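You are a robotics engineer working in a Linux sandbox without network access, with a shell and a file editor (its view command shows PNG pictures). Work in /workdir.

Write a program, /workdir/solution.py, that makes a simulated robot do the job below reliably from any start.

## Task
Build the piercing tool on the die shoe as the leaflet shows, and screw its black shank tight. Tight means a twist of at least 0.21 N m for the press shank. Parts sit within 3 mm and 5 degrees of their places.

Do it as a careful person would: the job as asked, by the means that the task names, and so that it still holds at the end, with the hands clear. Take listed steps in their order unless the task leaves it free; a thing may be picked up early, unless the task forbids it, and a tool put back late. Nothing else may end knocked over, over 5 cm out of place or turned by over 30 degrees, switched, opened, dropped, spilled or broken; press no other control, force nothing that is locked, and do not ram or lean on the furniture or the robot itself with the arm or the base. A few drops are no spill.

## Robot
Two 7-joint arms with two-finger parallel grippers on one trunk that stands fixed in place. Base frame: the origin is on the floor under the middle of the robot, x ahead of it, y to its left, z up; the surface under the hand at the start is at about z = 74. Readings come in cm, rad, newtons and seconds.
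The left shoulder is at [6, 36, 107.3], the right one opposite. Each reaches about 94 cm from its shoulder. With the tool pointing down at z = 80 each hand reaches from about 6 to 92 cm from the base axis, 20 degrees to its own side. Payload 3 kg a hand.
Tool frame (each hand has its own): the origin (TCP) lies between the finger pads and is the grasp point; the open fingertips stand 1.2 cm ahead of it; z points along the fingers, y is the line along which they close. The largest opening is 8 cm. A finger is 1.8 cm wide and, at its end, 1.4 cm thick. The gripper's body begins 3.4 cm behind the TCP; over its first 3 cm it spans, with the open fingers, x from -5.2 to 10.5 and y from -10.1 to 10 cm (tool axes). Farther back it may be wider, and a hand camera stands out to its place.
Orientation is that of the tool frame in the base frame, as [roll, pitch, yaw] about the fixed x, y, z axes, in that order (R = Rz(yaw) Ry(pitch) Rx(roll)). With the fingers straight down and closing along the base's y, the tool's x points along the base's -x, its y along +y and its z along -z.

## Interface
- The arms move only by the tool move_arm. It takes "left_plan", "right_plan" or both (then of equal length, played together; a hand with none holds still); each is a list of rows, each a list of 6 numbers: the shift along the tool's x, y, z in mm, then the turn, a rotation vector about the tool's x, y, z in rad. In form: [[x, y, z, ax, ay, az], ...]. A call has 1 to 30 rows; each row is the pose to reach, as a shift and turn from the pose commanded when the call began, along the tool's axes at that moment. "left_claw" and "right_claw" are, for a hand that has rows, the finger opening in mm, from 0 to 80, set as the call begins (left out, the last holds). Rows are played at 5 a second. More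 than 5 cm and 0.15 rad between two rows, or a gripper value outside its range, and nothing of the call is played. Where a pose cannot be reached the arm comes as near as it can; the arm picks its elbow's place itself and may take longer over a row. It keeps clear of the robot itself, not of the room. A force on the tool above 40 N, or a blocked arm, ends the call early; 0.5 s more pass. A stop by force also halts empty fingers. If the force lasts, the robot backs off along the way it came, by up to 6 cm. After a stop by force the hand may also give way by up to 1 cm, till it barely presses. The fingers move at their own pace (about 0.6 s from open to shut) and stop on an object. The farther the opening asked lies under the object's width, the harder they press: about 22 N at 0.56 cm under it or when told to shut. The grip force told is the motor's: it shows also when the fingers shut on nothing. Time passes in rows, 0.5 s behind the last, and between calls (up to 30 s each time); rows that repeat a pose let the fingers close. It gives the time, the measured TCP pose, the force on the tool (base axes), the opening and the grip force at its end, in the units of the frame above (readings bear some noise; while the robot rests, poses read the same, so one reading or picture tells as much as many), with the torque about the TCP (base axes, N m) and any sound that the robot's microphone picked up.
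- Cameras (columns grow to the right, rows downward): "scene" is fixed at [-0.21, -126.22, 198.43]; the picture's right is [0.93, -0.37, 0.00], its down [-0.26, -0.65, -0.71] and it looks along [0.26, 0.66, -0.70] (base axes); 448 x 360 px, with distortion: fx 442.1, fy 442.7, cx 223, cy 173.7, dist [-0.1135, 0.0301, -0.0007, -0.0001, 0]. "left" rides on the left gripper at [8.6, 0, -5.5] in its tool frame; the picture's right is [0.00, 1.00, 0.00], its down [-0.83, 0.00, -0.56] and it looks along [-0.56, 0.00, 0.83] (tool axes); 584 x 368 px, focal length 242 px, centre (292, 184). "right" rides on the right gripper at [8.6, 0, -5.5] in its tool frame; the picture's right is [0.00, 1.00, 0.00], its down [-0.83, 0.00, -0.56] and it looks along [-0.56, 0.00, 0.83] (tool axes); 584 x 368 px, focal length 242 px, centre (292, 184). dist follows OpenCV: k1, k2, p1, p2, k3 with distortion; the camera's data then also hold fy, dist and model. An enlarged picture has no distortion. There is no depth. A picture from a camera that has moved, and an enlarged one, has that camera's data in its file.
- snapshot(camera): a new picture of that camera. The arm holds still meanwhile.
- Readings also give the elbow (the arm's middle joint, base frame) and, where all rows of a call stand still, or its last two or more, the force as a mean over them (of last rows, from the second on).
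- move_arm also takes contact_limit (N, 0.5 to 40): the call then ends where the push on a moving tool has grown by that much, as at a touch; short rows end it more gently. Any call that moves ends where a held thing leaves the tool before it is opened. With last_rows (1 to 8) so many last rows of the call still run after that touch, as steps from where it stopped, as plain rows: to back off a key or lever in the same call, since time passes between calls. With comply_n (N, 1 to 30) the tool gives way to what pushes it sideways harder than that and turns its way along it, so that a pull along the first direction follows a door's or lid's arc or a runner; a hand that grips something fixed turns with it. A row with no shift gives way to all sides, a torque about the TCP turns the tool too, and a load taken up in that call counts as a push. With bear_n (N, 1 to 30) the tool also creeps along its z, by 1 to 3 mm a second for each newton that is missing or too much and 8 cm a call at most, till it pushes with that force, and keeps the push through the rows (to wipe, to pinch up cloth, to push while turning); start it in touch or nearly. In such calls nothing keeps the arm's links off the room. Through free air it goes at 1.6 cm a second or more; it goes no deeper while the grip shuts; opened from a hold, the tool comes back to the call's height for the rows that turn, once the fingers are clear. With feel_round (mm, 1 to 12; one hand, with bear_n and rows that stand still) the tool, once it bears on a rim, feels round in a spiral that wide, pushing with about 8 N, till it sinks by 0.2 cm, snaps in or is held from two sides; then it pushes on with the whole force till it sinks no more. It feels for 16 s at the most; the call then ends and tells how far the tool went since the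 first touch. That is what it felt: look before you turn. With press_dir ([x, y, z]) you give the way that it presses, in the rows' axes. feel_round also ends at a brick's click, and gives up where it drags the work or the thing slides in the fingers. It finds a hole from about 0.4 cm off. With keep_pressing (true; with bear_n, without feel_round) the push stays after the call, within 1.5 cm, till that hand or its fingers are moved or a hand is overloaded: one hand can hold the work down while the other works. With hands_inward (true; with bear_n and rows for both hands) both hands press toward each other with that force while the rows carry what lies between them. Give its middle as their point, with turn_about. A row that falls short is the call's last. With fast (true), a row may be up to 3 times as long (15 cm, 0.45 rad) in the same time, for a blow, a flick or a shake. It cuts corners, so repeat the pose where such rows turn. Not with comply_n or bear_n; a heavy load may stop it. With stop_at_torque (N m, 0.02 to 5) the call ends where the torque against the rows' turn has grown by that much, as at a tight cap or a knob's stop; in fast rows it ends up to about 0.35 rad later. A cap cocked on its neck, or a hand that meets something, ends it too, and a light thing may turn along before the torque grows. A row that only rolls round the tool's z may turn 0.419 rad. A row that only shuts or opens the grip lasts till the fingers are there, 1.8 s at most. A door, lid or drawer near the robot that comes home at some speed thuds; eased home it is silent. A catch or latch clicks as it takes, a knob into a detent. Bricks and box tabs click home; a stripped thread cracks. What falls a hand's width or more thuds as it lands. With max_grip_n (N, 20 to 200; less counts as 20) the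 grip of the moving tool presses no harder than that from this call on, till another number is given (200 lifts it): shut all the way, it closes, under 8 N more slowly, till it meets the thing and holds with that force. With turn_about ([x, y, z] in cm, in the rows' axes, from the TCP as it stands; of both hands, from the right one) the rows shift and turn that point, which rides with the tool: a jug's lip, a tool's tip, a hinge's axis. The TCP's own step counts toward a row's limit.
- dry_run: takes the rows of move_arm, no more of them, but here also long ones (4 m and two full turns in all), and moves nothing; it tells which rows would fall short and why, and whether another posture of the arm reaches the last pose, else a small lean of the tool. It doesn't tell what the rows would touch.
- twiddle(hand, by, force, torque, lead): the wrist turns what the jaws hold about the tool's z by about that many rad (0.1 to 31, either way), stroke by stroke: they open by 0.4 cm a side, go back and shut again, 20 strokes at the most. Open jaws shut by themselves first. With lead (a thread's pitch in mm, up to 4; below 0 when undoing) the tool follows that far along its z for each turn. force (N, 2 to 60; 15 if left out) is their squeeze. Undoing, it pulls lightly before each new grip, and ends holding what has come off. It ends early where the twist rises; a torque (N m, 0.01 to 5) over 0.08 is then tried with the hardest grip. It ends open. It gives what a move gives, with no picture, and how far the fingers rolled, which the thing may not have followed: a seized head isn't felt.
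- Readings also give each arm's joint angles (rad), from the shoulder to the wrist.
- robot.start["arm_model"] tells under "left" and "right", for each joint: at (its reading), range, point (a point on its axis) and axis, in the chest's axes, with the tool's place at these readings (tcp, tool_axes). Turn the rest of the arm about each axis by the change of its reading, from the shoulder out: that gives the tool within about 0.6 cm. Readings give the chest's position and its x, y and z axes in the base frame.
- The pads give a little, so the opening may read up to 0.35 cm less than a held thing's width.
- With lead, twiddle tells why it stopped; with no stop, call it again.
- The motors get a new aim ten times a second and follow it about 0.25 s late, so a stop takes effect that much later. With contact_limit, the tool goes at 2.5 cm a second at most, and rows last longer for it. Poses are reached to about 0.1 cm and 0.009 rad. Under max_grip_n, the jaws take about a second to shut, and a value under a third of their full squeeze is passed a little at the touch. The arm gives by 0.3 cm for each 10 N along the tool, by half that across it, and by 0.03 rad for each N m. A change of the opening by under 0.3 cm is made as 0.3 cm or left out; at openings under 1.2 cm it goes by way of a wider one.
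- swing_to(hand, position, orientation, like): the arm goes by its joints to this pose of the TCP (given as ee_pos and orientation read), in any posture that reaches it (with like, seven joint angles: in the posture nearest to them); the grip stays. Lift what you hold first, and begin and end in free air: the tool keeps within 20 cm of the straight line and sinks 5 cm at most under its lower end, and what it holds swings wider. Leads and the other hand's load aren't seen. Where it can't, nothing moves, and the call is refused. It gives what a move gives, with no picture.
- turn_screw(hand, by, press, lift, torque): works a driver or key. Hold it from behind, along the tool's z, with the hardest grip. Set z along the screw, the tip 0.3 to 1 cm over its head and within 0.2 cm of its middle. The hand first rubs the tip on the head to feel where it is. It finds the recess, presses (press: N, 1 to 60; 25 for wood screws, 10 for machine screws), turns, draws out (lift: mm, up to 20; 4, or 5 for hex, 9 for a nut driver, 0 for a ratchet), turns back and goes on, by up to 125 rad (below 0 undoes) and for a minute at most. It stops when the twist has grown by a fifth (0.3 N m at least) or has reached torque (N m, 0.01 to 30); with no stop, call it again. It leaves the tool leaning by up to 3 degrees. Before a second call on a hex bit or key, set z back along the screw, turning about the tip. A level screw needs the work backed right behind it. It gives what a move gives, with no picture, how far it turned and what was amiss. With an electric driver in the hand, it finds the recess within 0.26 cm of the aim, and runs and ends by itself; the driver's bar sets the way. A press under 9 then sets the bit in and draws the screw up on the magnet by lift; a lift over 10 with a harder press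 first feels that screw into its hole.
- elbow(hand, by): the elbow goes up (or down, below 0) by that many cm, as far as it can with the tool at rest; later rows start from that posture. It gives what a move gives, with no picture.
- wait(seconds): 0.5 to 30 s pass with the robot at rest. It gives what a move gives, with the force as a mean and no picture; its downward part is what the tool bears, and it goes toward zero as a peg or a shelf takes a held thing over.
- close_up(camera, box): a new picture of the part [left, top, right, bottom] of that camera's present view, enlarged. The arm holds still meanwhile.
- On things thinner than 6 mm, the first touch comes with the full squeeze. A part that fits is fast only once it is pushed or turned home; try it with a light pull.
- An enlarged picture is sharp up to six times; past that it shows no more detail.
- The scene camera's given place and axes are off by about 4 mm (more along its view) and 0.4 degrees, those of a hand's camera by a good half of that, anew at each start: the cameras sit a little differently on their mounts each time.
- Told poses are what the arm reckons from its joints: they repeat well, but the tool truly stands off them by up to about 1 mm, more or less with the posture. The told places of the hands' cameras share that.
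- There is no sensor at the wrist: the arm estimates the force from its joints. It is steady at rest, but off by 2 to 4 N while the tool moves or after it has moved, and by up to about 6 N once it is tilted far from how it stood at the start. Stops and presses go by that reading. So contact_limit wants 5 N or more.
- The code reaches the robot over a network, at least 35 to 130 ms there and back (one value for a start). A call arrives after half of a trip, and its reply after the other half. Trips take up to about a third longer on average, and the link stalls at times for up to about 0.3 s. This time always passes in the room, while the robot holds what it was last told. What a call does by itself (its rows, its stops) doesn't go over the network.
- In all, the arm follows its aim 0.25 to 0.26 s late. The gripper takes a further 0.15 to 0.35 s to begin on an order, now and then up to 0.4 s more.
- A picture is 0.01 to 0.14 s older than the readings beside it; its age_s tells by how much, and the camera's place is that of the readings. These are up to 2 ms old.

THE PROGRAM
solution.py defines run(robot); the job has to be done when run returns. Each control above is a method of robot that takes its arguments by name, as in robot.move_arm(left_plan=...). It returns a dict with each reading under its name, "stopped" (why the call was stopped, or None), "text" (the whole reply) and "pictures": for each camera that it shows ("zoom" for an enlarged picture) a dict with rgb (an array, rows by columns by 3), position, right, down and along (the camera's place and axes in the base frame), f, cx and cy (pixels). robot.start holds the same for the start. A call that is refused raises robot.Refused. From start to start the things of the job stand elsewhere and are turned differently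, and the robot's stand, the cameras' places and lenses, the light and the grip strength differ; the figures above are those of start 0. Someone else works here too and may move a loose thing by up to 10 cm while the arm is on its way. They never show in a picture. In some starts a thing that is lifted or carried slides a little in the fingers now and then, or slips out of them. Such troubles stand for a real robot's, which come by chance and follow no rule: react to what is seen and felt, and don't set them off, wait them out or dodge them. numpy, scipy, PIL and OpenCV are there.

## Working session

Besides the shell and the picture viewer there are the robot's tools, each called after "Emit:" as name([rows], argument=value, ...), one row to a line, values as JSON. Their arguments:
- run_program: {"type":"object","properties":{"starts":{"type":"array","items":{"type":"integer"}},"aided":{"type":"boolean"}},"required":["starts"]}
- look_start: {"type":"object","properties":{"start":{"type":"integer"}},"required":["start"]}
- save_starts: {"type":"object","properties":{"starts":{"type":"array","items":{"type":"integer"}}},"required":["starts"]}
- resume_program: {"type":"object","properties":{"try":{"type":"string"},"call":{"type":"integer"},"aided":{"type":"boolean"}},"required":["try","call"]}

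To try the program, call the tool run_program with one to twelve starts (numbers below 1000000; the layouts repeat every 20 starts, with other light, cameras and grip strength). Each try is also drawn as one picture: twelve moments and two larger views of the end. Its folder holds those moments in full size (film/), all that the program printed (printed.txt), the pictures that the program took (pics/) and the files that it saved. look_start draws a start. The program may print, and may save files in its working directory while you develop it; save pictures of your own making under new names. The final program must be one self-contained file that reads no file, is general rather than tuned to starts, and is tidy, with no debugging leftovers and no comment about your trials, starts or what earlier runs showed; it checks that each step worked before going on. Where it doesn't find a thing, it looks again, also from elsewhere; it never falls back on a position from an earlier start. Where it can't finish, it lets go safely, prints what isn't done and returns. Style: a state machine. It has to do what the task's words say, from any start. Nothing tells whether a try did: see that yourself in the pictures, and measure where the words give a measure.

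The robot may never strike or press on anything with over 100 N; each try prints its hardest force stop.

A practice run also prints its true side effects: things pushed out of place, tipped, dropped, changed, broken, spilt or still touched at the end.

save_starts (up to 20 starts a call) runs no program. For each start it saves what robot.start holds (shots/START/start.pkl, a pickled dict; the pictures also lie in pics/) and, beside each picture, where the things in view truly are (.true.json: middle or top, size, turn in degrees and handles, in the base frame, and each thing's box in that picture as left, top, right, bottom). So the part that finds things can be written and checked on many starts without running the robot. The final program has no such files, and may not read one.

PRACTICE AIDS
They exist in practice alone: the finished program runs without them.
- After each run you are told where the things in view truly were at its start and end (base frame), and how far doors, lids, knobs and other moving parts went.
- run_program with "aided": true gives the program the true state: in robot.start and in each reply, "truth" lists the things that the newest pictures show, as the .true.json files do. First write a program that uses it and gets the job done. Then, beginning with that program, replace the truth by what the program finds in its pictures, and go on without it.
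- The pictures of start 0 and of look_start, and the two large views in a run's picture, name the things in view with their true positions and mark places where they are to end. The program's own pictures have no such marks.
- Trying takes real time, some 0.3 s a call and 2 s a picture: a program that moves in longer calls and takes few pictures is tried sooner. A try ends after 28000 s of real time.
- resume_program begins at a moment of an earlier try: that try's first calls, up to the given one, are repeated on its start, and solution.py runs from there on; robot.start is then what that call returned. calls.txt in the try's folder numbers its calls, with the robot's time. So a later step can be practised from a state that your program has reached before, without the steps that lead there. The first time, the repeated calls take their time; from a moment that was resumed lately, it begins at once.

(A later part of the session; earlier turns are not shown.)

```bash
cd /workdir && cat src/c_finder.py src/d_hand.py
```

```text
# ------------------------------------------------------------------------------- finding things


@lru_cache(None)
def marks(kind, posture):
    """Some edges that show from above, on a thing that rests at the origin: lengthwise ones and crosswise ones."""
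    thing = Thing(kind, kind.resting((0, 0, 0), 0, posture))
    found = []
    for eye in 40 * Z + 15 * np.array([X, -X, Y, -Y]):
        points, directions = kind.shape.edges(apply(inverse(thing.pose), eye))
        points, directions = apply(thing.pose, points), directions @ thing.pose[:3, :3].T
        shows = ~thing.hides(points, eye) & (abs(directions[:, 2]) < 0.9) & (points[:, 2] < 13)
        found.append(np.c_[points, heading(directions.T)][shows])
    found = np.random.default_rng(0).permutation(np.concatenate(found))
    lengthwise = np.cos(2 * found[:, 3]) > 0
    return [found[group][:32 if kind.round else 50] for group in (lengthwise, ~lengthwise)]


class Relief:
    """The edges of several views, laid on level planes. A thing's edges coincide only at their true height."""

    CELL, LEVEL, DIRECTIONS = 0.2, 0.3, 8
    DARKNESS = DIRECTIONS       # the one response that is not an edge's

    def __init__(self, views, floor, bounds=None):
        self.views, self.floor = views, floor
        corners = np.concatenate([view.from_above[0] for view in views]) if bounds is None else bounds[:, :2]
        self.low = corners.min(0) - 4
        self.size = ((corners.max(0) + 4 - self.low) / self.CELL).astype(int)
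        self.levels = {}

    def responses(self, level):
        """For each direction and cell, in hundredths, how clearly an edge runs that way through it."""
        if level not in self.levels:
            total = np.zeros((*self.size, 4), np.float32)
            for view in self.views:
                eye, (corners, layers) = view.eye, view.from_above
                stretch = (eye[2] - TABLE) / (eye[2] - self.floor - level * self.LEVEL)
                row, column = 10 * (eye[:2] + (self.low - eye[:2]) * stretch - corners[0])
                step = 10 * self.CELL * stretch
                total += cv2.warpAffine(layers, np.array([[step, 0, column], [0, step, row]]), total.shape[1::-1],
                                        flags=cv2.INTER_LINEAR | cv2.WARP_INVERSE_MAP)
            field = total[..., :3] / np.maximum(total[..., 3:], 2)
            angles = 2 * np.pi * np.arange(self.DIRECTIONS) / self.DIRECTIONS
            mixes = np.r_[np.outer(np.cos(angles), X) - np.outer(np.sin(angles), Y), [Z]]
            self.levels[level] = np.tensordot(np.float32(100 * mixes), field, (1, 2)).astype(np.int8)
        return self.levels[level]

    def nearest_direction(self, angles):
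        return np.round(angles * self.DIRECTIONS / np.pi).astype(int) % self.DIRECTIONS

    def votes(self, points, directions):
        """For each cell, the mean response to these points of a thing that stands there."""
        total = np.zeros(self.size, np.int16)
        cells = np.round(points / (self.CELL, self.CELL, self.LEVEL)).astype(int)
        for (*offset, level), direction in zip(cells.tolist(), directions.tolist()):
            here, there = (tuple(slice(max(0, way * by), max(0, size + min(0, way * by)))
                                 for by, size in zip(offset, self.size)) for way in (-1, 1))
            total[here] += self.responses(level)[direction][there]
        return total / np.float32(100 * len(points))

    def vote_maps(self, kind, posture, lift=0.0):
        """For each yaw of a thing in this posture, that high over the floor: the votes of all cells."""
        upright = not any(posture)
        span = 0.7 if kind is LEAFLET else 0.0 if kind.round and upright else 2 * np.pi
        if kind is not LEAFLET and (upright or kind.reversible and posture in kind.postures):
            span /= 2
        groups = marks(kind, posture)
        inside = Thing(kind, kind.resting(lift * Z, 0, posture)).filling[::3]
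        steps = max(1, int(span * norm(groups[0][:, :2], axis=1).max() / 0.4))
        for yaw in (np.arange(steps) / steps - 0.5) * span:
            across = turn(yaw).T
            one, other = (self.votes(group[:, :3] @ across + lift * Z, self.nearest_direction(group[:, 3] + yaw))
                          for group in groups)
            votes = (2 * np.minimum(one, other) + one + other) / 4
            if kind.shade == BLACK:
                votes = 0.78 * votes + 0.22 * self.votes(inside @ across, np.full(len(inside), self.DARKNESS))
            yield yaw, votes

    def thing_at(self, cell, kind, yaw, posture, lift=0.0):
        return Thing(kind, kind.resting(np.r_[self.low + self.CELL * np.array(cell), self.floor + lift], yaw, posture))

    def likeliest_places(self, kind, posture, count):
        """Things of this kind that may rest on the floor, each with its vote."""
        best, best_yaw = np.zeros((2, *self.size), np.float32)
        for yaw, votes in self.vote_maps(kind, posture):
            best_yaw[votes > best] = yaw
            best = np.maximum(best, votes)
        rows, columns = np.nonzero((best == maximum_filter(best, 9)) & (best > 0.1))
        peaks = sorted(zip(rows, columns), key=lambda peak: -best[peak])[:count]
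        return [(best[peak], self.thing_at(peak, kind, best_yaw[peak], posture)) for peak in peaks]

    def likeliest_poses(self, kind, postures, lifts):
        """One thing of this kind in all these postures and at all these heights, the likeliest first."""
        found = [(votes.max(), np.unravel_index(votes.argmax(), votes.shape), kind, yaw, posture, lift)
                 for posture, lift in product(postures, lifts) for yaw, votes in self.vote_maps(kind, posture, lift)]
        return (self.thing_at(*entry[1:]) for entry in sorted(found, key=lambda entry: -entry[0])[:600])


# --------------------------------------------------------------------------------------- hands


def told_camera(picture):
    axes = np.column_stack([picture["right"], picture["down"], picture["along"]])
    return make_pose(picture["position"], Rotation.from_matrix(axes).as_matrix())


class Hand:
    """One arm with its gripper and camera."""

    ROW_SHIFT, ROW_TURN, MOST_ROWS = 4.2, 0.13, 30
    WRIST = np.array([0, 0, -21.0])     # in the tool frame
    SWIVELS = (-0.9, 0.0, 0.9)          # the arm places its elbow itself
    UPPER_ARM, FOREARM, WRIST_LINK, FOREARM_KINK = 32.7, 39.3, 8.8, 0.21

    def __init__(self, robot, side):
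        self.robot, self.side = robot, side
        self.sign = 1 if side == "left" else -1
        self.reading = robot.start
        self.aim = self.pose                                             # the pose last commanded
        model = robot.start["arm_model"][side]
        self.shoulder = np.add(robot.start["chest position"], model["point"][0])
        self.wrist_middle = self.sign * np.mean(model["range"][6])       # as a yaw, from the arm's bearing
        self.rest = tool_pose(self.shoulder + (32, self.sign * 26, 2))
        self.rest_joints = None
        self.whole_view = robot.start["pictures"][side]
        self.mount = inverse(self.pose) @ told_camera(self.whole_view)   # told camera in the tool frame
        self.offset = np.zeros(3)                                        # told camera's error, base frame
        self.lens = np.eye(4)                                            # true camera in the told one's frame
        self.shoe = None                                                 # the shoe's pose as this arm sees it

    def read(self, name):
        return self.reading[f"{self.side}_{name}"]

    @property
    def pose(self):
        return make_pose(self.read("ee_pos"), Rotation.from_euler("xyz", self.read("orientation")).as_matrix())

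    @property
    def opening(self):
        return self.read("opening")

    def bearing(self, pose):
        """The direction in which the arm reaches out to this pose."""
        return heading(apply(pose, self.WRIST) - self.shoulder)

    def wrist_angles(self, pose):
        """With the elbow upright, about how far the tool leans outward and how far the forearm points up."""
        offset = apply(pose, self.WRIST) - self.shoulder
        span = norm(offset[:2])
        tilt = np.arctan2(pose[:2, 2] @ offset[:2] / span, -pose[2, 2])
        out, up = span - self.WRIST_LINK * np.cos(tilt), offset[2] - self.WRIST_LINK * np.sin(tilt)
        far = np.hypot(out, up)
        cosine = (self.FOREARM ** 2 + far ** 2 - self.UPPER_ARM ** 2) / (2 * self.FOREARM * far)
        return tilt, np.arctan2(up, out) - np.arccos(np.clip(cosine, -1, 1)) - self.FOREARM_KINK

    def forearm_skin(self, pose, swivels=(0.0,)):
        """Points round the forearm's lower end, in the base frame, with the elbow swung aside by these angles."""
        wrist, axis, skins = apply(pose, self.WRIST), pose[:3, 2], []
        upright = turn(self.bearing(pose), -self.wrist_angles(pose)[1]) @ X
        for swivel in swivels:
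            along = Rotation.from_rotvec(swivel * (wrist - self.shoulder) / norm(wrist - self.shoulder)).apply(upright)
            across = np.cross(along, axis) / norm(np.cross(along, axis))
            joint = wrist - self.WRIST_LINK * np.cross(axis, across)
            skins.append(joint + FOREARM_SKIN @ np.array([along, across, np.cross(along, across)]))
        return np.concatenate(skins)

    def strain(self, pose):
        """How awkward a pose is for this arm: 0 for an easy one, about 1 near its limits."""
        span = norm((apply(pose, self.WRIST) - self.shoulder)[:2])
        yaw, pitch, _ = tool_angles(pose)
        askew = wrap(yaw - self.bearing(pose))
        twist = abs(wrap(askew - self.wrist_middle))
        tilt, slope = self.wrist_angles(pose)
        bent_outward = tilt - slope - np.pi / 2
        excess = ((38 - span) / 10, (span - 64) / 14, (twist - 1.6) / 0.7, (bent_outward - 0.2) / 0.25)
        return sum(max(0, part) ** 2 for part in excess) + 0.1 * twist + 0.35 * (askew * pitch) ** 2

    def coordinates(self, pose, wrist):
        """Position and angles, with the yaw counted so that the last joint comes nearest to this angle."""
        yaw, pitch, roll = tool_angles(pose)
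        near = self.bearing(pose) + wrist
        return np.r_[pose[:3, 3], near + wrap(yaw - near), pitch, roll]

    def between(self, poses, shift=ROW_SHIFT):
        """Evenly spaced poses from the commanded pose through all of these."""
        path, start = [], self.coordinates(self.aim, self.sign * self.read("joint angles")[6])
        for pose in poses:
            end = self.coordinates(pose, self.wrist_middle)
            if abs(wrap(end[3] - start[3])) < 0.1 and norm((end - start)[:2]) < 5:
                end[3] = start[3] + wrap(end[3] - start[3])
            count = int(np.ceil(max(norm((end - start)[:3]) / shift, norm((end - start)[3:]) / self.ROW_TURN, 1e-6)))
            path += [tool_pose(point[:3], *point[3:]) for point in np.linspace(start, end, count + 1)[1:]]
            start = end
        return path

    def plan(self, path):
        steps = [as_step(inverse(self.aim) @ pose) for pose in path]
        return {f"{self.side}_plan": [np.r_[10 * step[:3], step[3:]].tolist() for step in steps]}

    def note(self, reading):
        """Takes in the reply to a call after which the commanded pose is where the tool is."""
        self.reading = reading
        self.aim = self.pose

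    def command(self, path, **options):
        """One call of move_arm; False if it ended early."""
        self.note(self.robot.move_arm(**self.plan(path), **options))
        if self.reading["stopped"] or "out of reach" in self.reading["text"]:
            return False
        lag = as_step(inverse(path[-1]) @ self.pose)
        if norm(lag[:3]) < 0.25 + 0.05 * norm(self.read("ft_force")) and "bear_n" not in options:
            self.aim = path[-1] @ nudge(0.3 * lag * (norm(lag[:3]) < 0.25))
        return True

    def move(self, *poses, shift=ROW_SHIFT, settle=0, **options):
        """Goes through the poses; False if the robot stopped on the way."""
        path = self.between(poses, shift)
        path += [path[-1]] * settle
        return all(self.command(path[first:first + self.MOST_ROWS], **options)
                   for first in range(0, len(path), self.MOST_ROWS))

    def reaches(self, poses):
        path = self.between(poses)
        path = path[::-(len(path) // 24 + 1)][::-1]
        return "every row is in reach" in self.robot.dry_run(**self.plan(path))["text"]

    def set_fingers(self, opening, **options):
        self.command([self.aim], **{f"{self.side}_claw": float(np.clip(10 * opening, 0, 80))}, **options)

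    def park(self, height):
        """Goes up to that height and aside, and into its usual posture."""
        arrived = self.move(raised_to(self.aim, max(self.aim[2, 3], height)), self.rest)
        joints = self.read("joint angles")
        self.rest_joints = self.rest_joints or joints
        if not arrived or abs(np.subtract(joints, self.rest_joints)).max() > 0.4:
            angles = Rotation.from_matrix(self.rest[:3, :3]).as_euler("xyz")
            self.note(self.robot.swing_to(hand=self.side, position=self.rest[:3, 3].tolist(),
                                          orientation=angles.tolist(), like=self.rest_joints))

    def view_of(self, picture):
        told = shifted(told_camera(picture), -self.offset)
        return View(picture, told @ self.lens, told @ inverse(self.mount), self.opening)

    def picture(self, box):
        return self.robot.close_up(camera=self.side, box=[float(side) for side in box])["pictures"]["zoom"]

    def box_round(self, points, margin):
        """The part of the camera's present view that shows these points with a margin round them."""
        view = View(self.whole_view, self.pose @ self.mount @ self.lens, self.pose, self.opening)
        pixels = view.project((np.reshape(points, (-1, 1, 3)) + margin * np.r_[np.eye(3), -np.eye(3)]).reshape(-1, 3))
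        whole = np.array(view.rgb.shape[1::-1], float)
        low, high = np.clip(pixels.min(0), 0, whole), np.clip(pixels.max(0), 0, whole)
        size = whole * np.clip(((high - low) / whole).max(), 1 / 6, 1)
        corner = np.clip((low + high - size) / 2, 0, whole - size)
        return np.r_[corner, corner + size]

    def look(self, points, margin):
        return self.view_of(self.picture(self.box_round(points, margin)))

    def calibrate(self, shots, shoe):
        """Finds the camera's true place on the hand, and the shoe's, from (picture, tool pose) pairs."""
        told = [told_camera(picture) for picture, _ in shots]
        tools = [tool for _, tool in shots]
        tilt = Rotation.from_matrix([(inverse(t) @ c)[:3, :3] for t, c in zip(tools, told)]).mean().as_matrix()
        system = np.concatenate([np.c_[camera[:3, :3] @ tilt.T, np.eye(3)] for camera in told])
        gaps = np.concatenate([(camera - tool)[:3, 3] for camera, tool in zip(told, tools)])
        place, self.offset = np.linalg.lstsq(system, gaps, rcond=None)[0].reshape(2, 3)
        self.mount, self.lens = make_pose(place, tilt), np.eye(4)

        seen = []
        for picture, _ in shots:
            view = self.view_of(picture)
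            sighting = Sighting(Thing(SHOE, shoe), [view]).search([X, Y], 1.0, Z, 0.02)
            sighting.search([X, Y, Z], 0.5).refine([0.2, 0.2, 0.3, 0.01, 0.01, 0.01])
            if sighting.score > 0.3:
                edges = sighting.shown[0][1]
                seen.append((view, edges, view.match(sighting.pose, edges, 2)))
        if len(seen) < 0.7 * len(shots):
            return False
        spread = np.array([0.2] * 3 + [0.004] * 3 + [1.0] * 3 + [0.001, 0.001, 0.03])

        def errors(trial):
            step = trial * spread
            return np.concatenate([
                edge_errors(view, view.camera @ inverse(nudge(step[:6])) @ inverse(view.camera)
                            @ shoe @ nudge(step[6:]), edges, found) for view, edges, found in seen] + [6 * trial])

        step = least_squares(errors, np.zeros(12)).x * spread
        self.lens, self.shoe = nudge(step[:6]), shoe @ nudge(step[6:])
        return True
```

```bash
cd /workdir && cat src/e_bench.py
```

```text
# ------------------------------------------------------------------------------ room and grasps

SPARE = 1.2                 # how much wider than a part the fingers open to take it
SLACK = 0.7                 # and to let it go
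SCOOP = -0.56               # the pitch at which a lying part is taken, to be stood up
LEAN = 0.45                 # the pitch at which a part close to the shoulder can still be reached
ASIDE = 14.0                # how far along the bench, beyond the outermost parts, one may be put down
SEAT, STAND, MOVE, DRAG = "seat", "stand", "move", "drag"       # what the hand goes to a part for


@dataclass(eq=False)
class Grasp:
    part: Thing
    aim: str
    tool: np.ndarray        # the tool's pose in the part's frame
    cost: float = 0.0
    skew: float = 0.0       # the fingers come down turned by this much, and turn the part as they shut
    span: float = 0.0       # between the fingers, where that is not the kind's usual width

    @property
    def pose(self):
        pose = self.part.pose @ self.tool @ spin(self.skew)
        return tool_pose(pose[:3, 3], *tool_angles(pose)[:2])

    @property
    def width(self):
        return self.span or self.part.kind.width

    @property
    def opening(self):
        if self.aim == DRAG:
            return 0.0 if self.part.kind.round else 1.6
        return round((self.width + SPARE) / np.cos(self.skew) + 1.8 * abs(np.tan(self.skew)), 1)


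def top_grasps(part):
    kind = part.kind
    if kind.round:
        places = [(0, yaw) for yaw in np.arange(24) * np.pi / 12]
    else:
        places = list(product(np.arange(-6, 7) * 0.65, (0, np.pi)))
    ways = [Grasp(part, SEAT if abs(x) < 3.5 else MOVE, tool_pose((x, 0, kind.grip), yaw), 0.15 * x ** 2)
            for x, yaw in places]
    ways += [Grasp(part, MOVE, tool_pose((x, 0, max(kind.grip, 1.6)), yaw, LEAN), 1 + 0.15 * x ** 2)
             for x, yaw in places[::3]]
    for grasp in ways:      # the fingers close along a level line, however the part leans
        grasp.cost += 4 * abs((part.pose @ grasp.tool)[2, 1])
    return ways


def side_grasps(part):
    """For a round part that lies; the fingers keep a little farther off another thing than off the table."""
    kind, height = part.kind, part.kind.shape.height
    over_axis = 1.45 - kind.width / 2 + 0.25 * (part.foot[2] > TABLE + 0.3)

    def from_above(along, yaw, pitch=0.0):
        point = apply(part.pose, along * Z) + (over_axis + 0.25 * bool(pitch)) * Z
        return inverse(part.pose) @ tool_pose(point, yaw, pitch)

    ways = []
    for up in (1, -1) if kind.reversible else (1,):
        along, yaw = kind.scoop if up > 0 else height - kind.scoop, heading(-up * part.pose[:3, 2])
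        if abs(part.pose[2, 2]) < 0.25:
            ways.append(Grasp(part, STAND, from_above(along, yaw, SCOOP)))
        for side in (0, np.pi):
            ways += [Grasp(part, MOVE, from_above(along, yaw + side), 2.0 + 3 * abs(skew), skew=skew)
                     for skew in (0, -0.3, 0.3, -0.6, 0.6)[:1 if kind is SPRING else None]]
            if height + SPARE < 8:
                ways.append(Grasp(part, MOVE, from_above(height / 2, yaw + side + np.pi / 2), 2.8, span=height))
    return ways


def cross_grasps(part):
    """For a round part that leans: anywhere along it, the hand leaning away from what it rests against."""
    shape, axis = part.kind.shape, part.pose[:3, 2] * np.sign(part.pose[2, 2])
    rise, ways = np.arcsin(axis[2]), []
    for along in np.arange(0.8, shape.height, 1.0):
        span = 2 * max(radius for _, radius, low, high in shape.barrels if low - 1.1 < along < high + 1.1)
        for (side, way), short in product(((0, -1), (np.pi, 1)), (0, 0.3, 0.6)):
            if 0 < rise - short < 0.95:
                tool = tool_pose(apply(part.pose, along * Z), heading(axis) + side, way * (rise - short))
                cost = 1.5 + short + 0.2 * abs(along - shape.height / 2)
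                ways.append(Grasp(part, MOVE, inverse(part.pose) @ tool @ make_pose(-0.4 * Z), cost, span=span))
    return ways


def grasps(part):
    """The ways to take a part as it rests now."""
    if not part.kind.round:
        return top_grasps(part)
    return (side_grasps if part.lying else top_grasps)(part) + (cross_grasps(part) if part.askew else [])


def useful_grasps(part):
    return [grasp for grasp in grasps(part) if grasp.aim != MOVE]


def squared(kind, grip):
    """A part's pose in the tool frame after the shutting fingers have centred it and turned it flat to them."""
    middle, axis = Thing(kind, grip).middle, grip[:3, 2]
    if abs(axis[1]) < 0.7:
        flat = axis * (1, 0, 1)
        grip = nudge(np.r_[0, 0, 0, np.cross(axis, flat / norm(flat))]) @ grip
    return shifted(grip, middle * (1, 0, 1) - Thing(kind, grip).middle)


def touches(part):
    """The ways to set the fingertips on top of a part, to drag it."""
    top = part.outline[:, 2].max() if part.kind.round else part.pose[2, 3] + part.kind.shape.slab[2]
    along = heading(part.pose[:3, 2 if part.lying else 0])
    return [Grasp(part, DRAG, inverse(part.pose) @ tool_pose(np.r_[part.middle[:2], top + FINGERTIP] + aside, yaw),
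                  norm(aside))
            for yaw in along + np.arange(8) * np.pi / 4
            for aside in np.outer((0, -0.6, 0.6), turn(along) @ Y)]


class Bench:
    """What stands where, and how much room that leaves."""

    def __init__(self):
        self.things = []
        self.top = TABLE    # height of the table
        self.area = None    # corners of the part of the table over which the parts were laid out

    def all_of(self, kind):
        return [thing for thing in self.things if thing.kind is kind]

    def besides(self, *things):
        return [thing for thing in self.things if thing not in things]

    def lacking(self):
        """The kinds of which fewer are known than there must be."""
        return [kind for kind in (SHOE, LEAFLET, BLOCK, *LEAFLET_ORDER)
                if len(self.all_of(kind)) < max(1, len(kind.seats))]

    @property
    def shoe(self):
        return self.all_of(SHOE)[0]

    def seat(self, kind, x):
        return self.shoe.pose @ make_pose((x, 0, kind.seat))

    def finished_tool(self, before=None):
        """The parts in their seats: all, or those that go in before this kind."""
        count = STEPS.index((before, before.seats[0])) if before else len(STEPS)
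        return [Thing(kind, self.seat(kind, x), True) for kind, x in STEPS[:count]]

    def take_stock(self, views, kinds=(LEAFLET, BLOCK, *LEAFLET_ORDER)):
        """Forgets the things that the views show to be gone, and adds those that lack and show well.

        Returns the doubtful finds, the likeliest first.
        """
        for thing in [thing for thing in self.things if thing.loose or thing.kind is BLOCK]:
            sighting = self.sight(thing, views)
            if sighting.well_shown and sighting.belief < GONE:
                self.things.remove(thing)
        for thing, view in product(self.things, views):
            view.explain(thing)
        table, doubts = Relief(views, self.top), []
        for small, count, last in ((False, 4, False), (False, 10, True), (True, 6, False), (True, 24, True)):
            wanted = [kind for kind in self.lacking() if kind in kinds and kind.round == small]
            found = [(prior * sighting.belief, prior, sighting)
                     for prior, sighting in self.candidates(wanted, views, table, count)]
            for belief, prior, sighting in sorted(found, key=lambda entry: -entry[0]):
                thing = Thing(sighting.kind, sighting.pose)
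                if belief < HINT or thing.kind not in self.lacking() or self.taken(thing):
                    continue
                belief = prior * sighting.belief
                if belief > (SEEN if last and not thing.loose else SURE):
                    self.things.append(thing)
                    for view in views:
                        view.explain(thing)
                elif last and thing.loose:
                    doubts.append((belief, thing))
        return [thing for _, thing in sorted(doubts, key=lambda doubt: -doubt[0])]

    def candidates(self, kinds, views, table, count):
        """Fits of these kinds to the views, each with a weight for how likely its place is.

        They are sought on the table, on other things and in the holes that take them.
        """
        floors = [table] + [Relief(views, thing.pose[2, 3] + thing.kind.shape.slab[2], thing.outline)
                            for thing in self.things if kinds and not (thing.kind.round or thing.lying)]
        for kind in kinds:
            for posture in kind.postures:
                guesses = [guess for floor in floors for guess in floor.likeliest_places(kind, posture, 3 * count)]
                guesses = [thing for _, thing in sorted(guesses, key=lambda guess: -guess[0])
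                           if self.supported(thing) and not self.taken(thing)]
                for thing in guesses[:count]:
                    astray = self.area is not None and box_distance(thing.middle[:2], *self.area) > 3
                    unlikely = astray or kind is PILLAR and not thing.lying
                    yield 0.75 if unlikely else 1.0, self.sight(thing, views)
            for block, x in product(self.all_of(BLOCK), BLOCK_X) if kind is PILLAR else ():
                yield 1.4, self.sight(Thing(kind, block.pose @ make_pose((x, 0, 0.6))), views)
            yield from self.in_seats(kind, views)

    def in_seats(self, kind, views):
        way = kind.entry - kind.seat
        for x in kind.seats if self.all_of(SHOE) else ():
            halfway = Thing(kind, shifted(self.seat(kind, x), way / 2 * Z))
            yield 1.3, Sighting(halfway, views, self.things).search([Z], way / 2 + 0.2)

    def leaning_on(self, support, kind, views):
        """The likeliest thing of this kind that leans from the table on the support, or None."""
        for thing in Relief(views, self.top, support.outline).likeliest_poses(kind, kind.leanings, [0]):
            if support.distance(apply(thing.pose, kind.shape.surface)).min() < 0.5 and not self.taken(thing, 0.25):
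                return thing
        return None

    def identify(self, views, place, leaning_guesses):
        """Adds the lacking thing that these close views of a place show, however it leans; False if there is none."""
        for thing, view in product(self.things, views):
            view.explain(thing)
        kinds = [kind for kind in self.lacking() if kind.seats]
        reach = max([kind.size for kind in kinds] + [3])
        relief = Relief(views, self.top, np.array([place - reach, place + reach]))
        foot = np.r_[place[:2], self.top]
        near = [thing for thing in self.things if thing.kind is not LEAFLET and thing.distance(foot) < 12]
        fits = [(weight * sighting.belief * sighting.well_shown, Thing(kind, sighting.pose))
                for kind in kinds for weight, sighting in self.in_seats(kind, views)]
        for leaning, guesses, least in ((False, 8, SURE), (True, leaning_guesses, CLEAR)):
            tops = [thing.outline[:, 2].max() for thing in near if not (leaning and thing.kind is PILLAR)]
            lifts = np.arange(0, max(tops + [self.top]) - self.top + 0.4, 0.6)
            for kind in kinds:
                tried = []
                for thing in relief.likeliest_poses(kind, kind.leanings if leaning else kind.postures, lifts):
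                    points = thing.outline
                    if len(tried) < guesses and all(KDTree(other).query(points)[0].max() > 0.7 for other in tried):
                        if self.touching(thing, 0.6) and not self.taken(thing, 0.25):
                            tried.append(points)
                            sighting = Sighting(thing, views, self.things).tumble()
                            fits.append((sighting.belief * sighting.well_shown, Thing(kind, sighting.pose)))
            for belief, thing in sorted(fits, key=lambda fit: -fit[0]):
                thing.settle(self.top)
                if belief > least and self.touching(thing, 0.3) and not self.taken(thing):
                    self.things.append(thing)
                    return True
        return False

    def sight(self, thing, views):
        turns = thing.lying or not thing.kind.round
        views = [view for view in views if view.covers(view.project(thing.outline)).any()]
        sighting = Sighting(thing, views, self.besides(thing))
        return sighting.search([X, Y], 0.4, Z, turns * 0.4 / thing.kind.shape.extent)

    def supported(self, thing):
        foot = thing.foot
        return foot[2] < self.top or any(other.distance(foot) < 0.6 for other in self.things)

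    def touching(self, thing, gap):
        points = apply(thing.pose, thing.kind.shape.surface)
        return min(points[:, 2].min() - self.top, self.gaps(points, self.things).min()) < gap

    def taken(self, thing, share=0.1):
        """Whether something else fills more than this share of the room that the thing would need."""
        filling = thing.filling
        return any(other.contains(filling).mean() > share + 0.2 * ((thing.kind, other.kind) == (PILLAR, BLOCK))
                   for other in self.things if box_distance(other.middle, filling.min(0), filling.max(0))
                   < other.kind.shape.extent)

    @staticmethod
    def gaps(points, things, most=3.0):
        low, high = points.min(0), points.max(0)
        gaps = [most]
        for thing in things:
            if box_distance(thing.middle, low, high) < thing.kind.shape.extent + most:
                gaps.append(min(most, thing.distance(points).min()))
        return np.array(gaps)

    def crowding(self, pose, opening, things, least=0.25):
        """0 where the gripper has ample room, more as it has less, infinite where it would touch."""
        skin = apply(pose, gripper_skin(opening))
        gaps = self.gaps(skin, things, 2.5)
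        if gaps.min() < least or skin[:, 2].min() < self.top + 0.05:
            return np.inf
        return 3 * ((1 - gaps / 2.5) ** 3).sum()

    def lowest_clear(self, home, kind, things):
        """The tool pose over home that is as low as the things round it allow."""
        skin = gripper_skin(kind.width + SLACK)
        lift = -0.15
        while lift < 12:
            gap = self.gaps(apply(shifted(home, lift * Z), skin), things, 1.0).min()
            if gap > 0.24:
                break
            lift += max(0.1, 0.24 - gap)
        return shifted(home, lift * Z)

    def lift(self, points, things, margin):
        """The least lift that takes these points well clear of the things, and a margin over the table."""
        lift = self.top + margin - points[:, 2].min()
        while (gap := self.gaps(points + lift * Z, things).min()) < 1.8:
            lift += max(0.6, 1.8 - gap)
        return lift

    def effort(self, hand, pose):
        """How awkward a pose is for an arm: more where its forearm might touch something, infinite where it would."""
        if self.gaps(hand.forearm_skin(pose), self.things).min() < 0.8:
            return np.inf
        return hand.strain(pose) + 2.5 * (self.gaps(hand.forearm_skin(pose, hand.SWIVELS), self.things).min() < 0.8)

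    def free_grasps(self, part, things, ways=grasps):
        """The grasps for which there is room, each with its cost."""
        free = []
        for grasp in ways(part):
            grasp.cost += self.crowding(grasp.pose, grasp.opening, things)
            if grasp.aim == SEAT and not part.kind.round:
                home = self.seat(part.kind, 0) @ grasp.tool
                if self.lowest_clear(home, part.kind, self.finished_tool(part.kind))[2, 3] > home[2, 3] + 0.35:
                    grasp.aim = MOVE
            grasp.cost += 3 * (grasp.aim == MOVE and not part.lying)
            if grasp.cost < np.inf:
                free.append(grasp)
        return free

    def awkwardness(self, part, things):
        """The cost of the best plain grasp among these things."""
        return min([grasp.cost for grasp in self.free_grasps(part, things) if not grasp.skew] + [np.inf])

    def will_be_hemmed_in(self, part):
        """Whether the growing tool would leave no room to take this part when its turn comes."""
        fixed = [thing for thing in self.things if not thing.kind.seats]
        return self.awkwardness(part, fixed + self.finished_tool(part.kind)) > self.awkwardness(part, fixed) + 2

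    def way_out(self, touch):
        """The shift by which a part is best dragged to where it can be gripped, or None."""
        part, others = touch.part, self.besides(touch.part)
        points = np.r_[apply(part.pose, part.kind.shape.surface), apply(touch.pose, gripper_skin(touch.opening))]
        least = np.minimum([thing.distance(points).min() - 0.1 for thing in others], 0.5)
        options = []
        for angle in np.arange(12) * np.pi / 6:
            for length in range(1, 10):
                shift = length * turn(angle) @ X
                moved = Thing(part.kind, shifted(part.pose, shift))
                if (np.array([thing.distance(points + shift).min() for thing in others]) < least).any():
                    break
                if length % 3 == 0 and self.supported(moved) and box_distance(moved.middle[:2], *self.area) < 1:
                    options.append((self.awkwardness(moved, others) + 0.1 * length, shift))
        cost, shift = min(options, key=lambda option: option[0], default=(np.inf, None))
        return shift if cost < np.inf else None

    def spots(self, part, lying):
        """Poses in which the part could rest on a clear piece of the table, each with a cost."""
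        others = self.besides(part) + self.finished_tool()
        low, high = self.area + np.array([(0, -ASIDE), (0, ASIDE)])
        places = lattice(np.arange(low[0], high[0], 3.0), np.arange(low[1], high[1], 3.0), [self.top])
        for yaw in np.arange(16) * np.pi / 8:
            pose = part.kind.resting((0, 0, 0), yaw, part.kind.postures[-1 if lying else 0])
            points = places[:, None] + Thing(part.kind, pose).outline[::5]
            room = np.min([thing.distance(points).min(1) for thing in others], axis=0)
            inside = -box_distance(points[..., :2], *self.area).max(1)
            costs = 0.15 * np.maximum(0, 13 - room) + 0.3 * np.clip(5 - inside, 0, 8)
            costs += 0.01 * norm(places - part.middle, axis=1)
            for index in np.flatnonzero((room > 2) & (box_distance(points[..., :2], low, high).max(1) < -1)):
                yield costs[index], shifted(pose, places[index])
```

```bash
cd /workdir && sed -n 1,330p src/f_job.py
```

```text
# ------------------------------------------------------------------------------------- the job

TIGHT, TWIST = 0.23, 0.3    # N m: what counts as tight, and what is aimed at; the task asks for 0.21
THREAD_PITCH = 1.5          # mm


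class Setback(Exception):
    """A step did not work out; the job goes on after a fresh look."""


class Job:
    """A state machine: each state is a method that returns the next one."""

    MOST_SETBACKS, MOST_TRIES = 12, 30      # in one step of the leaflet

    def __init__(self, robot):
        self.robot = robot
        self.hands = [Hand(robot, "left"), Hand(robot, "right")]
        self.hand = None        # the hand at work; the other one is parked
        self.bench = Bench()
        self.steps = list(STEPS)
        self.grasp = None       # how the part being worked on is taken
        self.grip = None        # its pose in the tool frame, while it is held
        self.spin = 0.0         # the turn about its own axis with which it goes in
        self.shots = []         # the latest wide pictures, each with its hand
        self.doubts = []        # the finds in them that want a closer look
        self.inspected = []     # the places that have had one since, in vain
        self.barren = []        # and those that had one in vain before
        self.searches = 0       # how often the whole table has been searched for what lacks now
        self.lost = None        # the part that went missing, where it was last known to be
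        self.cleared = []       # the parts that have been moved away from the shoe beforehand
        self.setbacks = []      # what has gone wrong in the present step
        self.tried = []         # the hands and poses with which its parts have been taken and put down

    def run(self):
        state = self.survey
        while state:
            state = self.step(state)

    def step(self, state):
        ending = state in (self.give_up, self.finish)
        if len(self.setbacks) > self.MOST_SETBACKS and not ending:
            return self.give_up
        try:
            return state()
        except (Setback, self.robot.Refused, ValueError) as setback:      # the last from a fit that breaks down
            self.setbacks.append(str(setback))
            return None if ending else self.recover

    @property
    def part(self):
        return self.grasp and self.grasp.part

    @property
    def others(self):
        return self.bench.besides(self.part)

    # ---- getting about

    def route(self, goal):
        """Straight up, across as low as the things on the way allow, and straight down to the goal."""
        hand = self.hand
        skin, things, margin, stride = gripper_skin(round(hand.opening))[::2], self.bench.things, 8.0, 4.0
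        if self.grip is not None:
            skin, things = np.r_[skin, apply(self.grip, self.part.kind.shape.surface)], self.others
            margin, stride = 2.5, 3.0
        stops = [hand.aim, raised_to(goal, hand.aim[2, 3])]
        if norm((stops[1] - stops[0])[:2, 3]) > 12:     # the long way is made well out from the robot
            stops[1:1] = [shifted(pose, max(0, 36 - pose[0, 3]) * X) for pose in stops]
        path = [hand.aim] + hand.between(stops[1:], stride)
        bulks = [np.r_[apply(pose, skin), hand.forearm_skin(pose, hand.SWIVELS)] for pose in path]
        heights = np.array([pose[2, 3] + self.bench.lift(bulk, things, margin) for pose, bulk in zip(path, bulks)])
        heights[[0, -1]] = np.maximum(heights[[0, -1]], (hand.aim[2, 3], goal[2, 3]))
        apart = abs(np.subtract.outer(np.arange(len(path)), np.arange(len(path))))
        heights = (heights - 2.5 * np.maximum(0, apart - 1)).max(1)
        return [raised_to(pose, height) for pose, height in zip(path, heights)] + [goal]

    def go(self, *poses, **options):
        arrived = self.hand.move(*poses, **options)
        if self.grip is not None and not self.holding():
            raise Setback(f"the {self.part.kind.name} slipped out")
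        if not arrived:
            raise Setback("the arm was stopped on its way")

    def travel(self, goal):
        self.go(*self.route(goal), settle=1)

    def reaches(self, *poses):
        """Whether the hand gets through these poses, and could then go a little lower and lean a little more."""
        beyond = tool_pose(poses[-1][:3, 3] - Z, *tool_angles(poses[-1]) * (1, 1.1, 1))
        return self.hand.reaches([*self.route(poses[0]), *poses[1:], beyond])

    def park(self, hand):
        hand.park(self.bench.top + 30)

    def rise(self, height, **options):
        """Goes straight up, if the TCP is less high than that over the table."""
        aim = self.hand.aim
        return self.hand.move(raised_to(aim, max(aim[2, 3], self.bench.top + height)), **options)

    def use(self, hand):
        if self.hand not in (None, hand):
            self.park(self.hand)
        self.hand = hand
        if hand.shoe is not None:
            correction = hand.shoe @ inverse(self.bench.shoe.pose)
            for thing in self.bench.things:
                thing.pose = correction @ thing.pose
            self.bench.top = hand.shoe[2, 3]

    # ---- looking

    def shoot_from(self, x, y, pitch, height, target=None):
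        """A picture from a camera at that place: of the table, the fingers cut off, or of the target's points."""
        hand = self.hand
        leaning = tool_pose((0, 0, 0), 0, pitch)
        station = shifted(leaning, (x, y, self.bench.top + height) - apply(leaning, hand.mount[:3, 3]))
        if not hand.move(station, settle=2):
            self.park(hand)
            hand.move(station, settle=2)
        return hand, hand.picture((110, 20, 474, 250) if target is None else hand.box_round(target, 4.5))

    def look_round(self, point, target=None):
        """Pictures from three sides of a point, from farther off the higher it is."""
        self.rise(26)
        extra = np.clip(0.5 * (point[2] - self.bench.top - 3), 0, 6)
        x = np.clip(point[0] - 4 + 0.7 * extra, 36, self.bench.shoe.pose[0, 3] + 6)
        return [self.shoot_from(x + dx, point[1] + self.hand.sign * dy, pitch, 34 + extra, target)
                for dx, dy, pitch in ((-4, -9, 0.35), (5, 0, 0.42), (-4, 9, 0.3))]

    def sweep(self):
        """Pictures of the whole table, from other places after each setback."""
        shots = []
        aside, height = (0, 6, -6)[len(self.setbacks) % 3], (40, 36)[len(self.setbacks) % 2]
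        stations = [(33, 0.42), (44, 0.25), (53, 0.08)]
        for hand in sorted(self.hands, key=lambda hand: hand is not self.hand):
            self.use(hand)
            self.rise(30)
            shots += [self.shoot_from(x, hand.sign * 36 + aside, pitch, height) for x, pitch in stations]
            shots += [self.shoot_from(x, hand.sign * 12 + aside, pitch, height) for x, pitch in stations[::-1]]
        return shots

    @staticmethod
    def views_of(shots):
        return [hand.view_of(picture) for hand, picture in shots]

    def survey(self):
        for hand in self.hands:
            self.park(hand)
            hand.shoe = None
        self.bench = Bench()
        self.shots = self.sweep()
        for hands in (self.hands, self.hands[:1], self.hands[1:]):      # the two cameras do not agree yet
            self.bench.take_stock(self.views_of(shot for shot in self.shots if shot[0] in hands), [SHOE])
            if self.bench.all_of(SHOE):
                return self.calibrate
        raise Setback("the die shoe was not found")

    def calibrate(self):
        """Each hand looks at the shoe's holes from several sides, to learn where its camera truly sits."""
        for hand in sorted(self.hands, key=lambda hand: hand is not self.hand):
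            self.use(hand)
            shoe, shots = self.bench.shoe.pose, []
            for yaw, pitch, height in ((0, 0.55, 18), (-1.6, 0, 17), (0, 0, 12), (1.1, 0, 17), (0, -0.2, 17)):
                pose = tool_pose(shoe[:3, 3] + height * Z, hand.bearing(shoe) + hand.sign * yaw, pitch)
                hand.move(pose, settle=3)
                for side in (-1, 1):
                    holes = apply(shoe, np.array([(side * x, 0, 2.8) for x in (PUNCH_X[1], PILLAR_X[1])]))
                    shots.append((hand.picture(hand.box_round(holes, 2.0)), hand.pose))
            if not hand.calibrate(shots, shoe):
                raise Setback("the die shoe could not be measured")
            self.bench.shoe.pose, self.bench.top = hand.shoe, hand.shoe[2, 3]
        return self.find_parts

    def find_parts(self):
        bench, views = self.bench, self.views_of(self.shots)
        self.barren, self.inspected = self.barren + self.inspected, []
        self.doubts = sorted(bench.take_stock(views),
                             key=lambda thing: sum(norm(thing.middle - place) < 2.5 for place in self.barren))
        if self.lost and self.lost.kind in bench.lacking():
            supports = bench.all_of(SHOE) + bench.all_of(BLOCK)
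            self.doubts[2:2] = filter(None, (bench.leaning_on(support, self.lost.kind, views) for support in supports))
            self.doubts.insert(1, self.lost)
        return self.inspect

    def inspect(self):
        """Looks closely at the likeliest place of a thing that still lacks."""
        bench = self.bench
        if not bench.lacking():
            self.searches = 0
            return self.next_step
        doubts = [thing for thing in self.doubts if thing.kind in bench.lacking() and not bench.taken(thing)
                  and all(norm(thing.middle - place) > 2.5 for place in self.inspected)]
        if not doubts or len(self.inspected) >= 4 + 2 * len(bench.lacking()) + len(self.setbacks):
            return self.search
        place, outline = doubts[0].middle, doubts[0].outline
        below = outline - (outline[:, 2].min() - bench.top) * Z
        self.use(min(self.hands, key=lambda hand: hand.strain(tool_pose(place)) + (hand is not self.hand)))
        self.hand.set_fingers(8)
        views = self.views_of(self.look_round(place, np.r_[outline, below]))
        if not bench.identify(views, place, min(48, 12 + 20 * self.searches)):
            self.inspected.append(place)
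        return self.inspect

    def search(self):
        self.setbacks.append(f"the {self.bench.lacking()[0].name} was not found")
        self.shots = self.sweep()
        self.searches += 1
        return self.find_parts

    def look_at(self, thing):
        """Close views of a thing from where the hand is."""
        if thing.kind.round:
            return [self.hand.look(thing.outline, 1.2)]
        along = thing.kind.shape.creases[0, :, 0]
        return [self.hand.look(thing.outline[side * along > -1], 0.8) for side in (-1, 1)]

    def measure(self, thing, reach):
        """Looks closely at a loose thing and updates its pose."""
        sighting = Sighting(thing, self.look_at(thing), self.bench.besides(thing))
        turns = thing.lying or not thing.kind.round
        sighting.search([X, Y], reach, Z, turns * reach / thing.kind.shape.extent)
        lean = 0.05 if thing.askew else 0.02 if thing.kind is PILLAR else 0.002
        sighting.refine([0.3, 0.3, 0.03, lean, lean, 0.05 * turns])
        if sighting.score < SEEN:
            raise Setback(f"the {thing.kind.name} is not where it was")
        thing.pose = sighting.pose

    def holding(self):
        return self.grip is not None and -0.8 < self.hand.opening - self.grasp.width < 0.5

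    def measure_grip(self):
        """Looks at how the part sits between the fingers; False if it cannot be made out."""
        hand, kind = self.hand, self.part.kind
        squash = np.diag([1, min(1, (hand.opening + 0.1) / self.grasp.width) if kind is SPRING else 1, 1, 1])

        def fit(view, pose, reach, swing):
            across, closing, along = view.tool[:3, :3].T
            sighting = Sighting(Thing(kind, pose), [view]).search([across, along], reach, closing, swing)
            return sighting.refine([0.2, 0.03, 0.2, 0.005, 0.05, 0.005], view.tool)

        fits = []
        for reach, swing in ((0.8, 0.1), (2.4, 0.6)):
            view = hand.look(Thing(kind, hand.pose @ self.grip).outline, reach + 0.2)
            rough = fit(view, view.tool @ squash @ self.grip, reach, swing).pose
            sight = (rough[:3, 3] - view.eye) / norm(rough[:3, 3] - view.eye)
            for depth in (0, -0.3, 0.3, -0.6, 0.6):
                sighting = fit(view, shifted(rough, depth * sight), 0.15, 0.02)
                fits.append((sighting.score, inverse(view.tool @ squash) @ sighting.pose))
            score, grip = max(fits, key=lambda entry: entry[0])
            if score > SURE:
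                break
        if score > SEEN:
            self.grip = grip
        return score > SEEN

    # ---- picking

    def next_step(self):
        if not self.steps:
            return self.finish
        if self.bench.area is None:
            places = np.array([thing.middle[:2] for thing in self.bench.things if thing.kind is not LEAFLET])
            self.bench.area = places.min(0), places.max(0)
        kind = self.steps[0][0]
        if len(self.tried) >= self.MOST_TRIES:
            self.setbacks.append(f"the {kind.name} could not be got into a good grip")
            return self.give_up
        parts = [part for part in self.bench.all_of(kind) if part.loose]
        for step in self.steps[:len(parts)]:
            for part in parts:
                if norm((part.middle - self.bench.seat(*step)[:3, 3])[:2]) < 0.6 and not part.lying:
                    self.steps.sort(key=lambda other: other != step)
                    self.grasp = Grasp(part, SEAT, tool_pose(kind.grip * Z))
                    return self.resume
        if self.steps[0] == (PILLAR, PILLAR_X[0]):
            for part in self.bench.things:
                if part.loose and part.kind is not PILLAR and part not in self.cleared:
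                    if self.bench.will_be_hemmed_in(part) and self.choose([part], MOVE):
                        self.cleared.append(part)
                        return self.approach
        if self.choose(parts) or self.choose(self.in_the_way(parts[0]), MOVE) or self.choose(parts, DRAG):
            return self.approach
        raise Setback(f"there is no way to take the {kind.name}")

    def resume(self):
        """Goes on with a part that was found in or over its seat."""
        part, seat = self.part, self.seat()
        self.use(min(self.hands, key=lambda hand: hand.strain(tool_pose(seat[:3, 3]))))
        if self.engaged(part.pose):
            return self.press
        if part.kind is SHANK:
            return self.screw
        if part.pose[2, 3] < seat[2, 3] + 0.5 and len(self.setbacks) < 3:
            self.hand.set_fingers(8)
            self.travel(tool_pose(np.r_[seat[:2, 3], self.bench.top + 21], (0.8, -0.8)[len(self.setbacks) % 2]))
            return self.check
        if self.choose([part]):
            return self.approach
        raise Setback(f"there is no way to take the {part.kind.name}")

    def in_the_way(self, part):
        """The loose things without which there would be room to take this part."""
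        return [thing for thing in self.bench.besides(part) if thing.loose and 0.3 < thing.distance(part.foot) < 14
                and self.bench.free_grasps(part, self.bench.besides(part, thing))]

    def choose(self, parts, aim=None):
        """Settles on a hand and a grasp for one of these parts; False if there is none."""
        options = []
        for part in parts:
            for grasp in self.bench.free_grasps(part, self.bench.besides(part), touches if aim == DRAG else grasps):
                if aim and grasp.aim == SEAT:
                    grasp.aim = aim
                for hand in self.hands:
                    cost = grasp.cost + self.bench.effort(hand, grasp.pose) + 0.25 * (hand is not self.hand)
                    cost += sum(1.5 for other, pose in self.tried
                                if other is hand and np.allclose(pose, grasp.pose, atol=0.3))
                    if grasp.aim == SEAT:
                        cost += hand.strain(tool_pose(self.seat()[:3, 3]))
                    if cost < np.inf:
                        options.append((cost, hand, grasp))
        for _, hand, grasp in sorted(options, key=lambda option: option[0])[:200]:
            self.use(hand)
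            if self.reaches(self.lookout(grasp), shifted(grasp.pose, 4.5 * Z), grasp.pose):
                self.grasp = grasp
                self.tried.append((hand, grasp.pose))
                return True
        return False

    def lookout(self, grasp):
```

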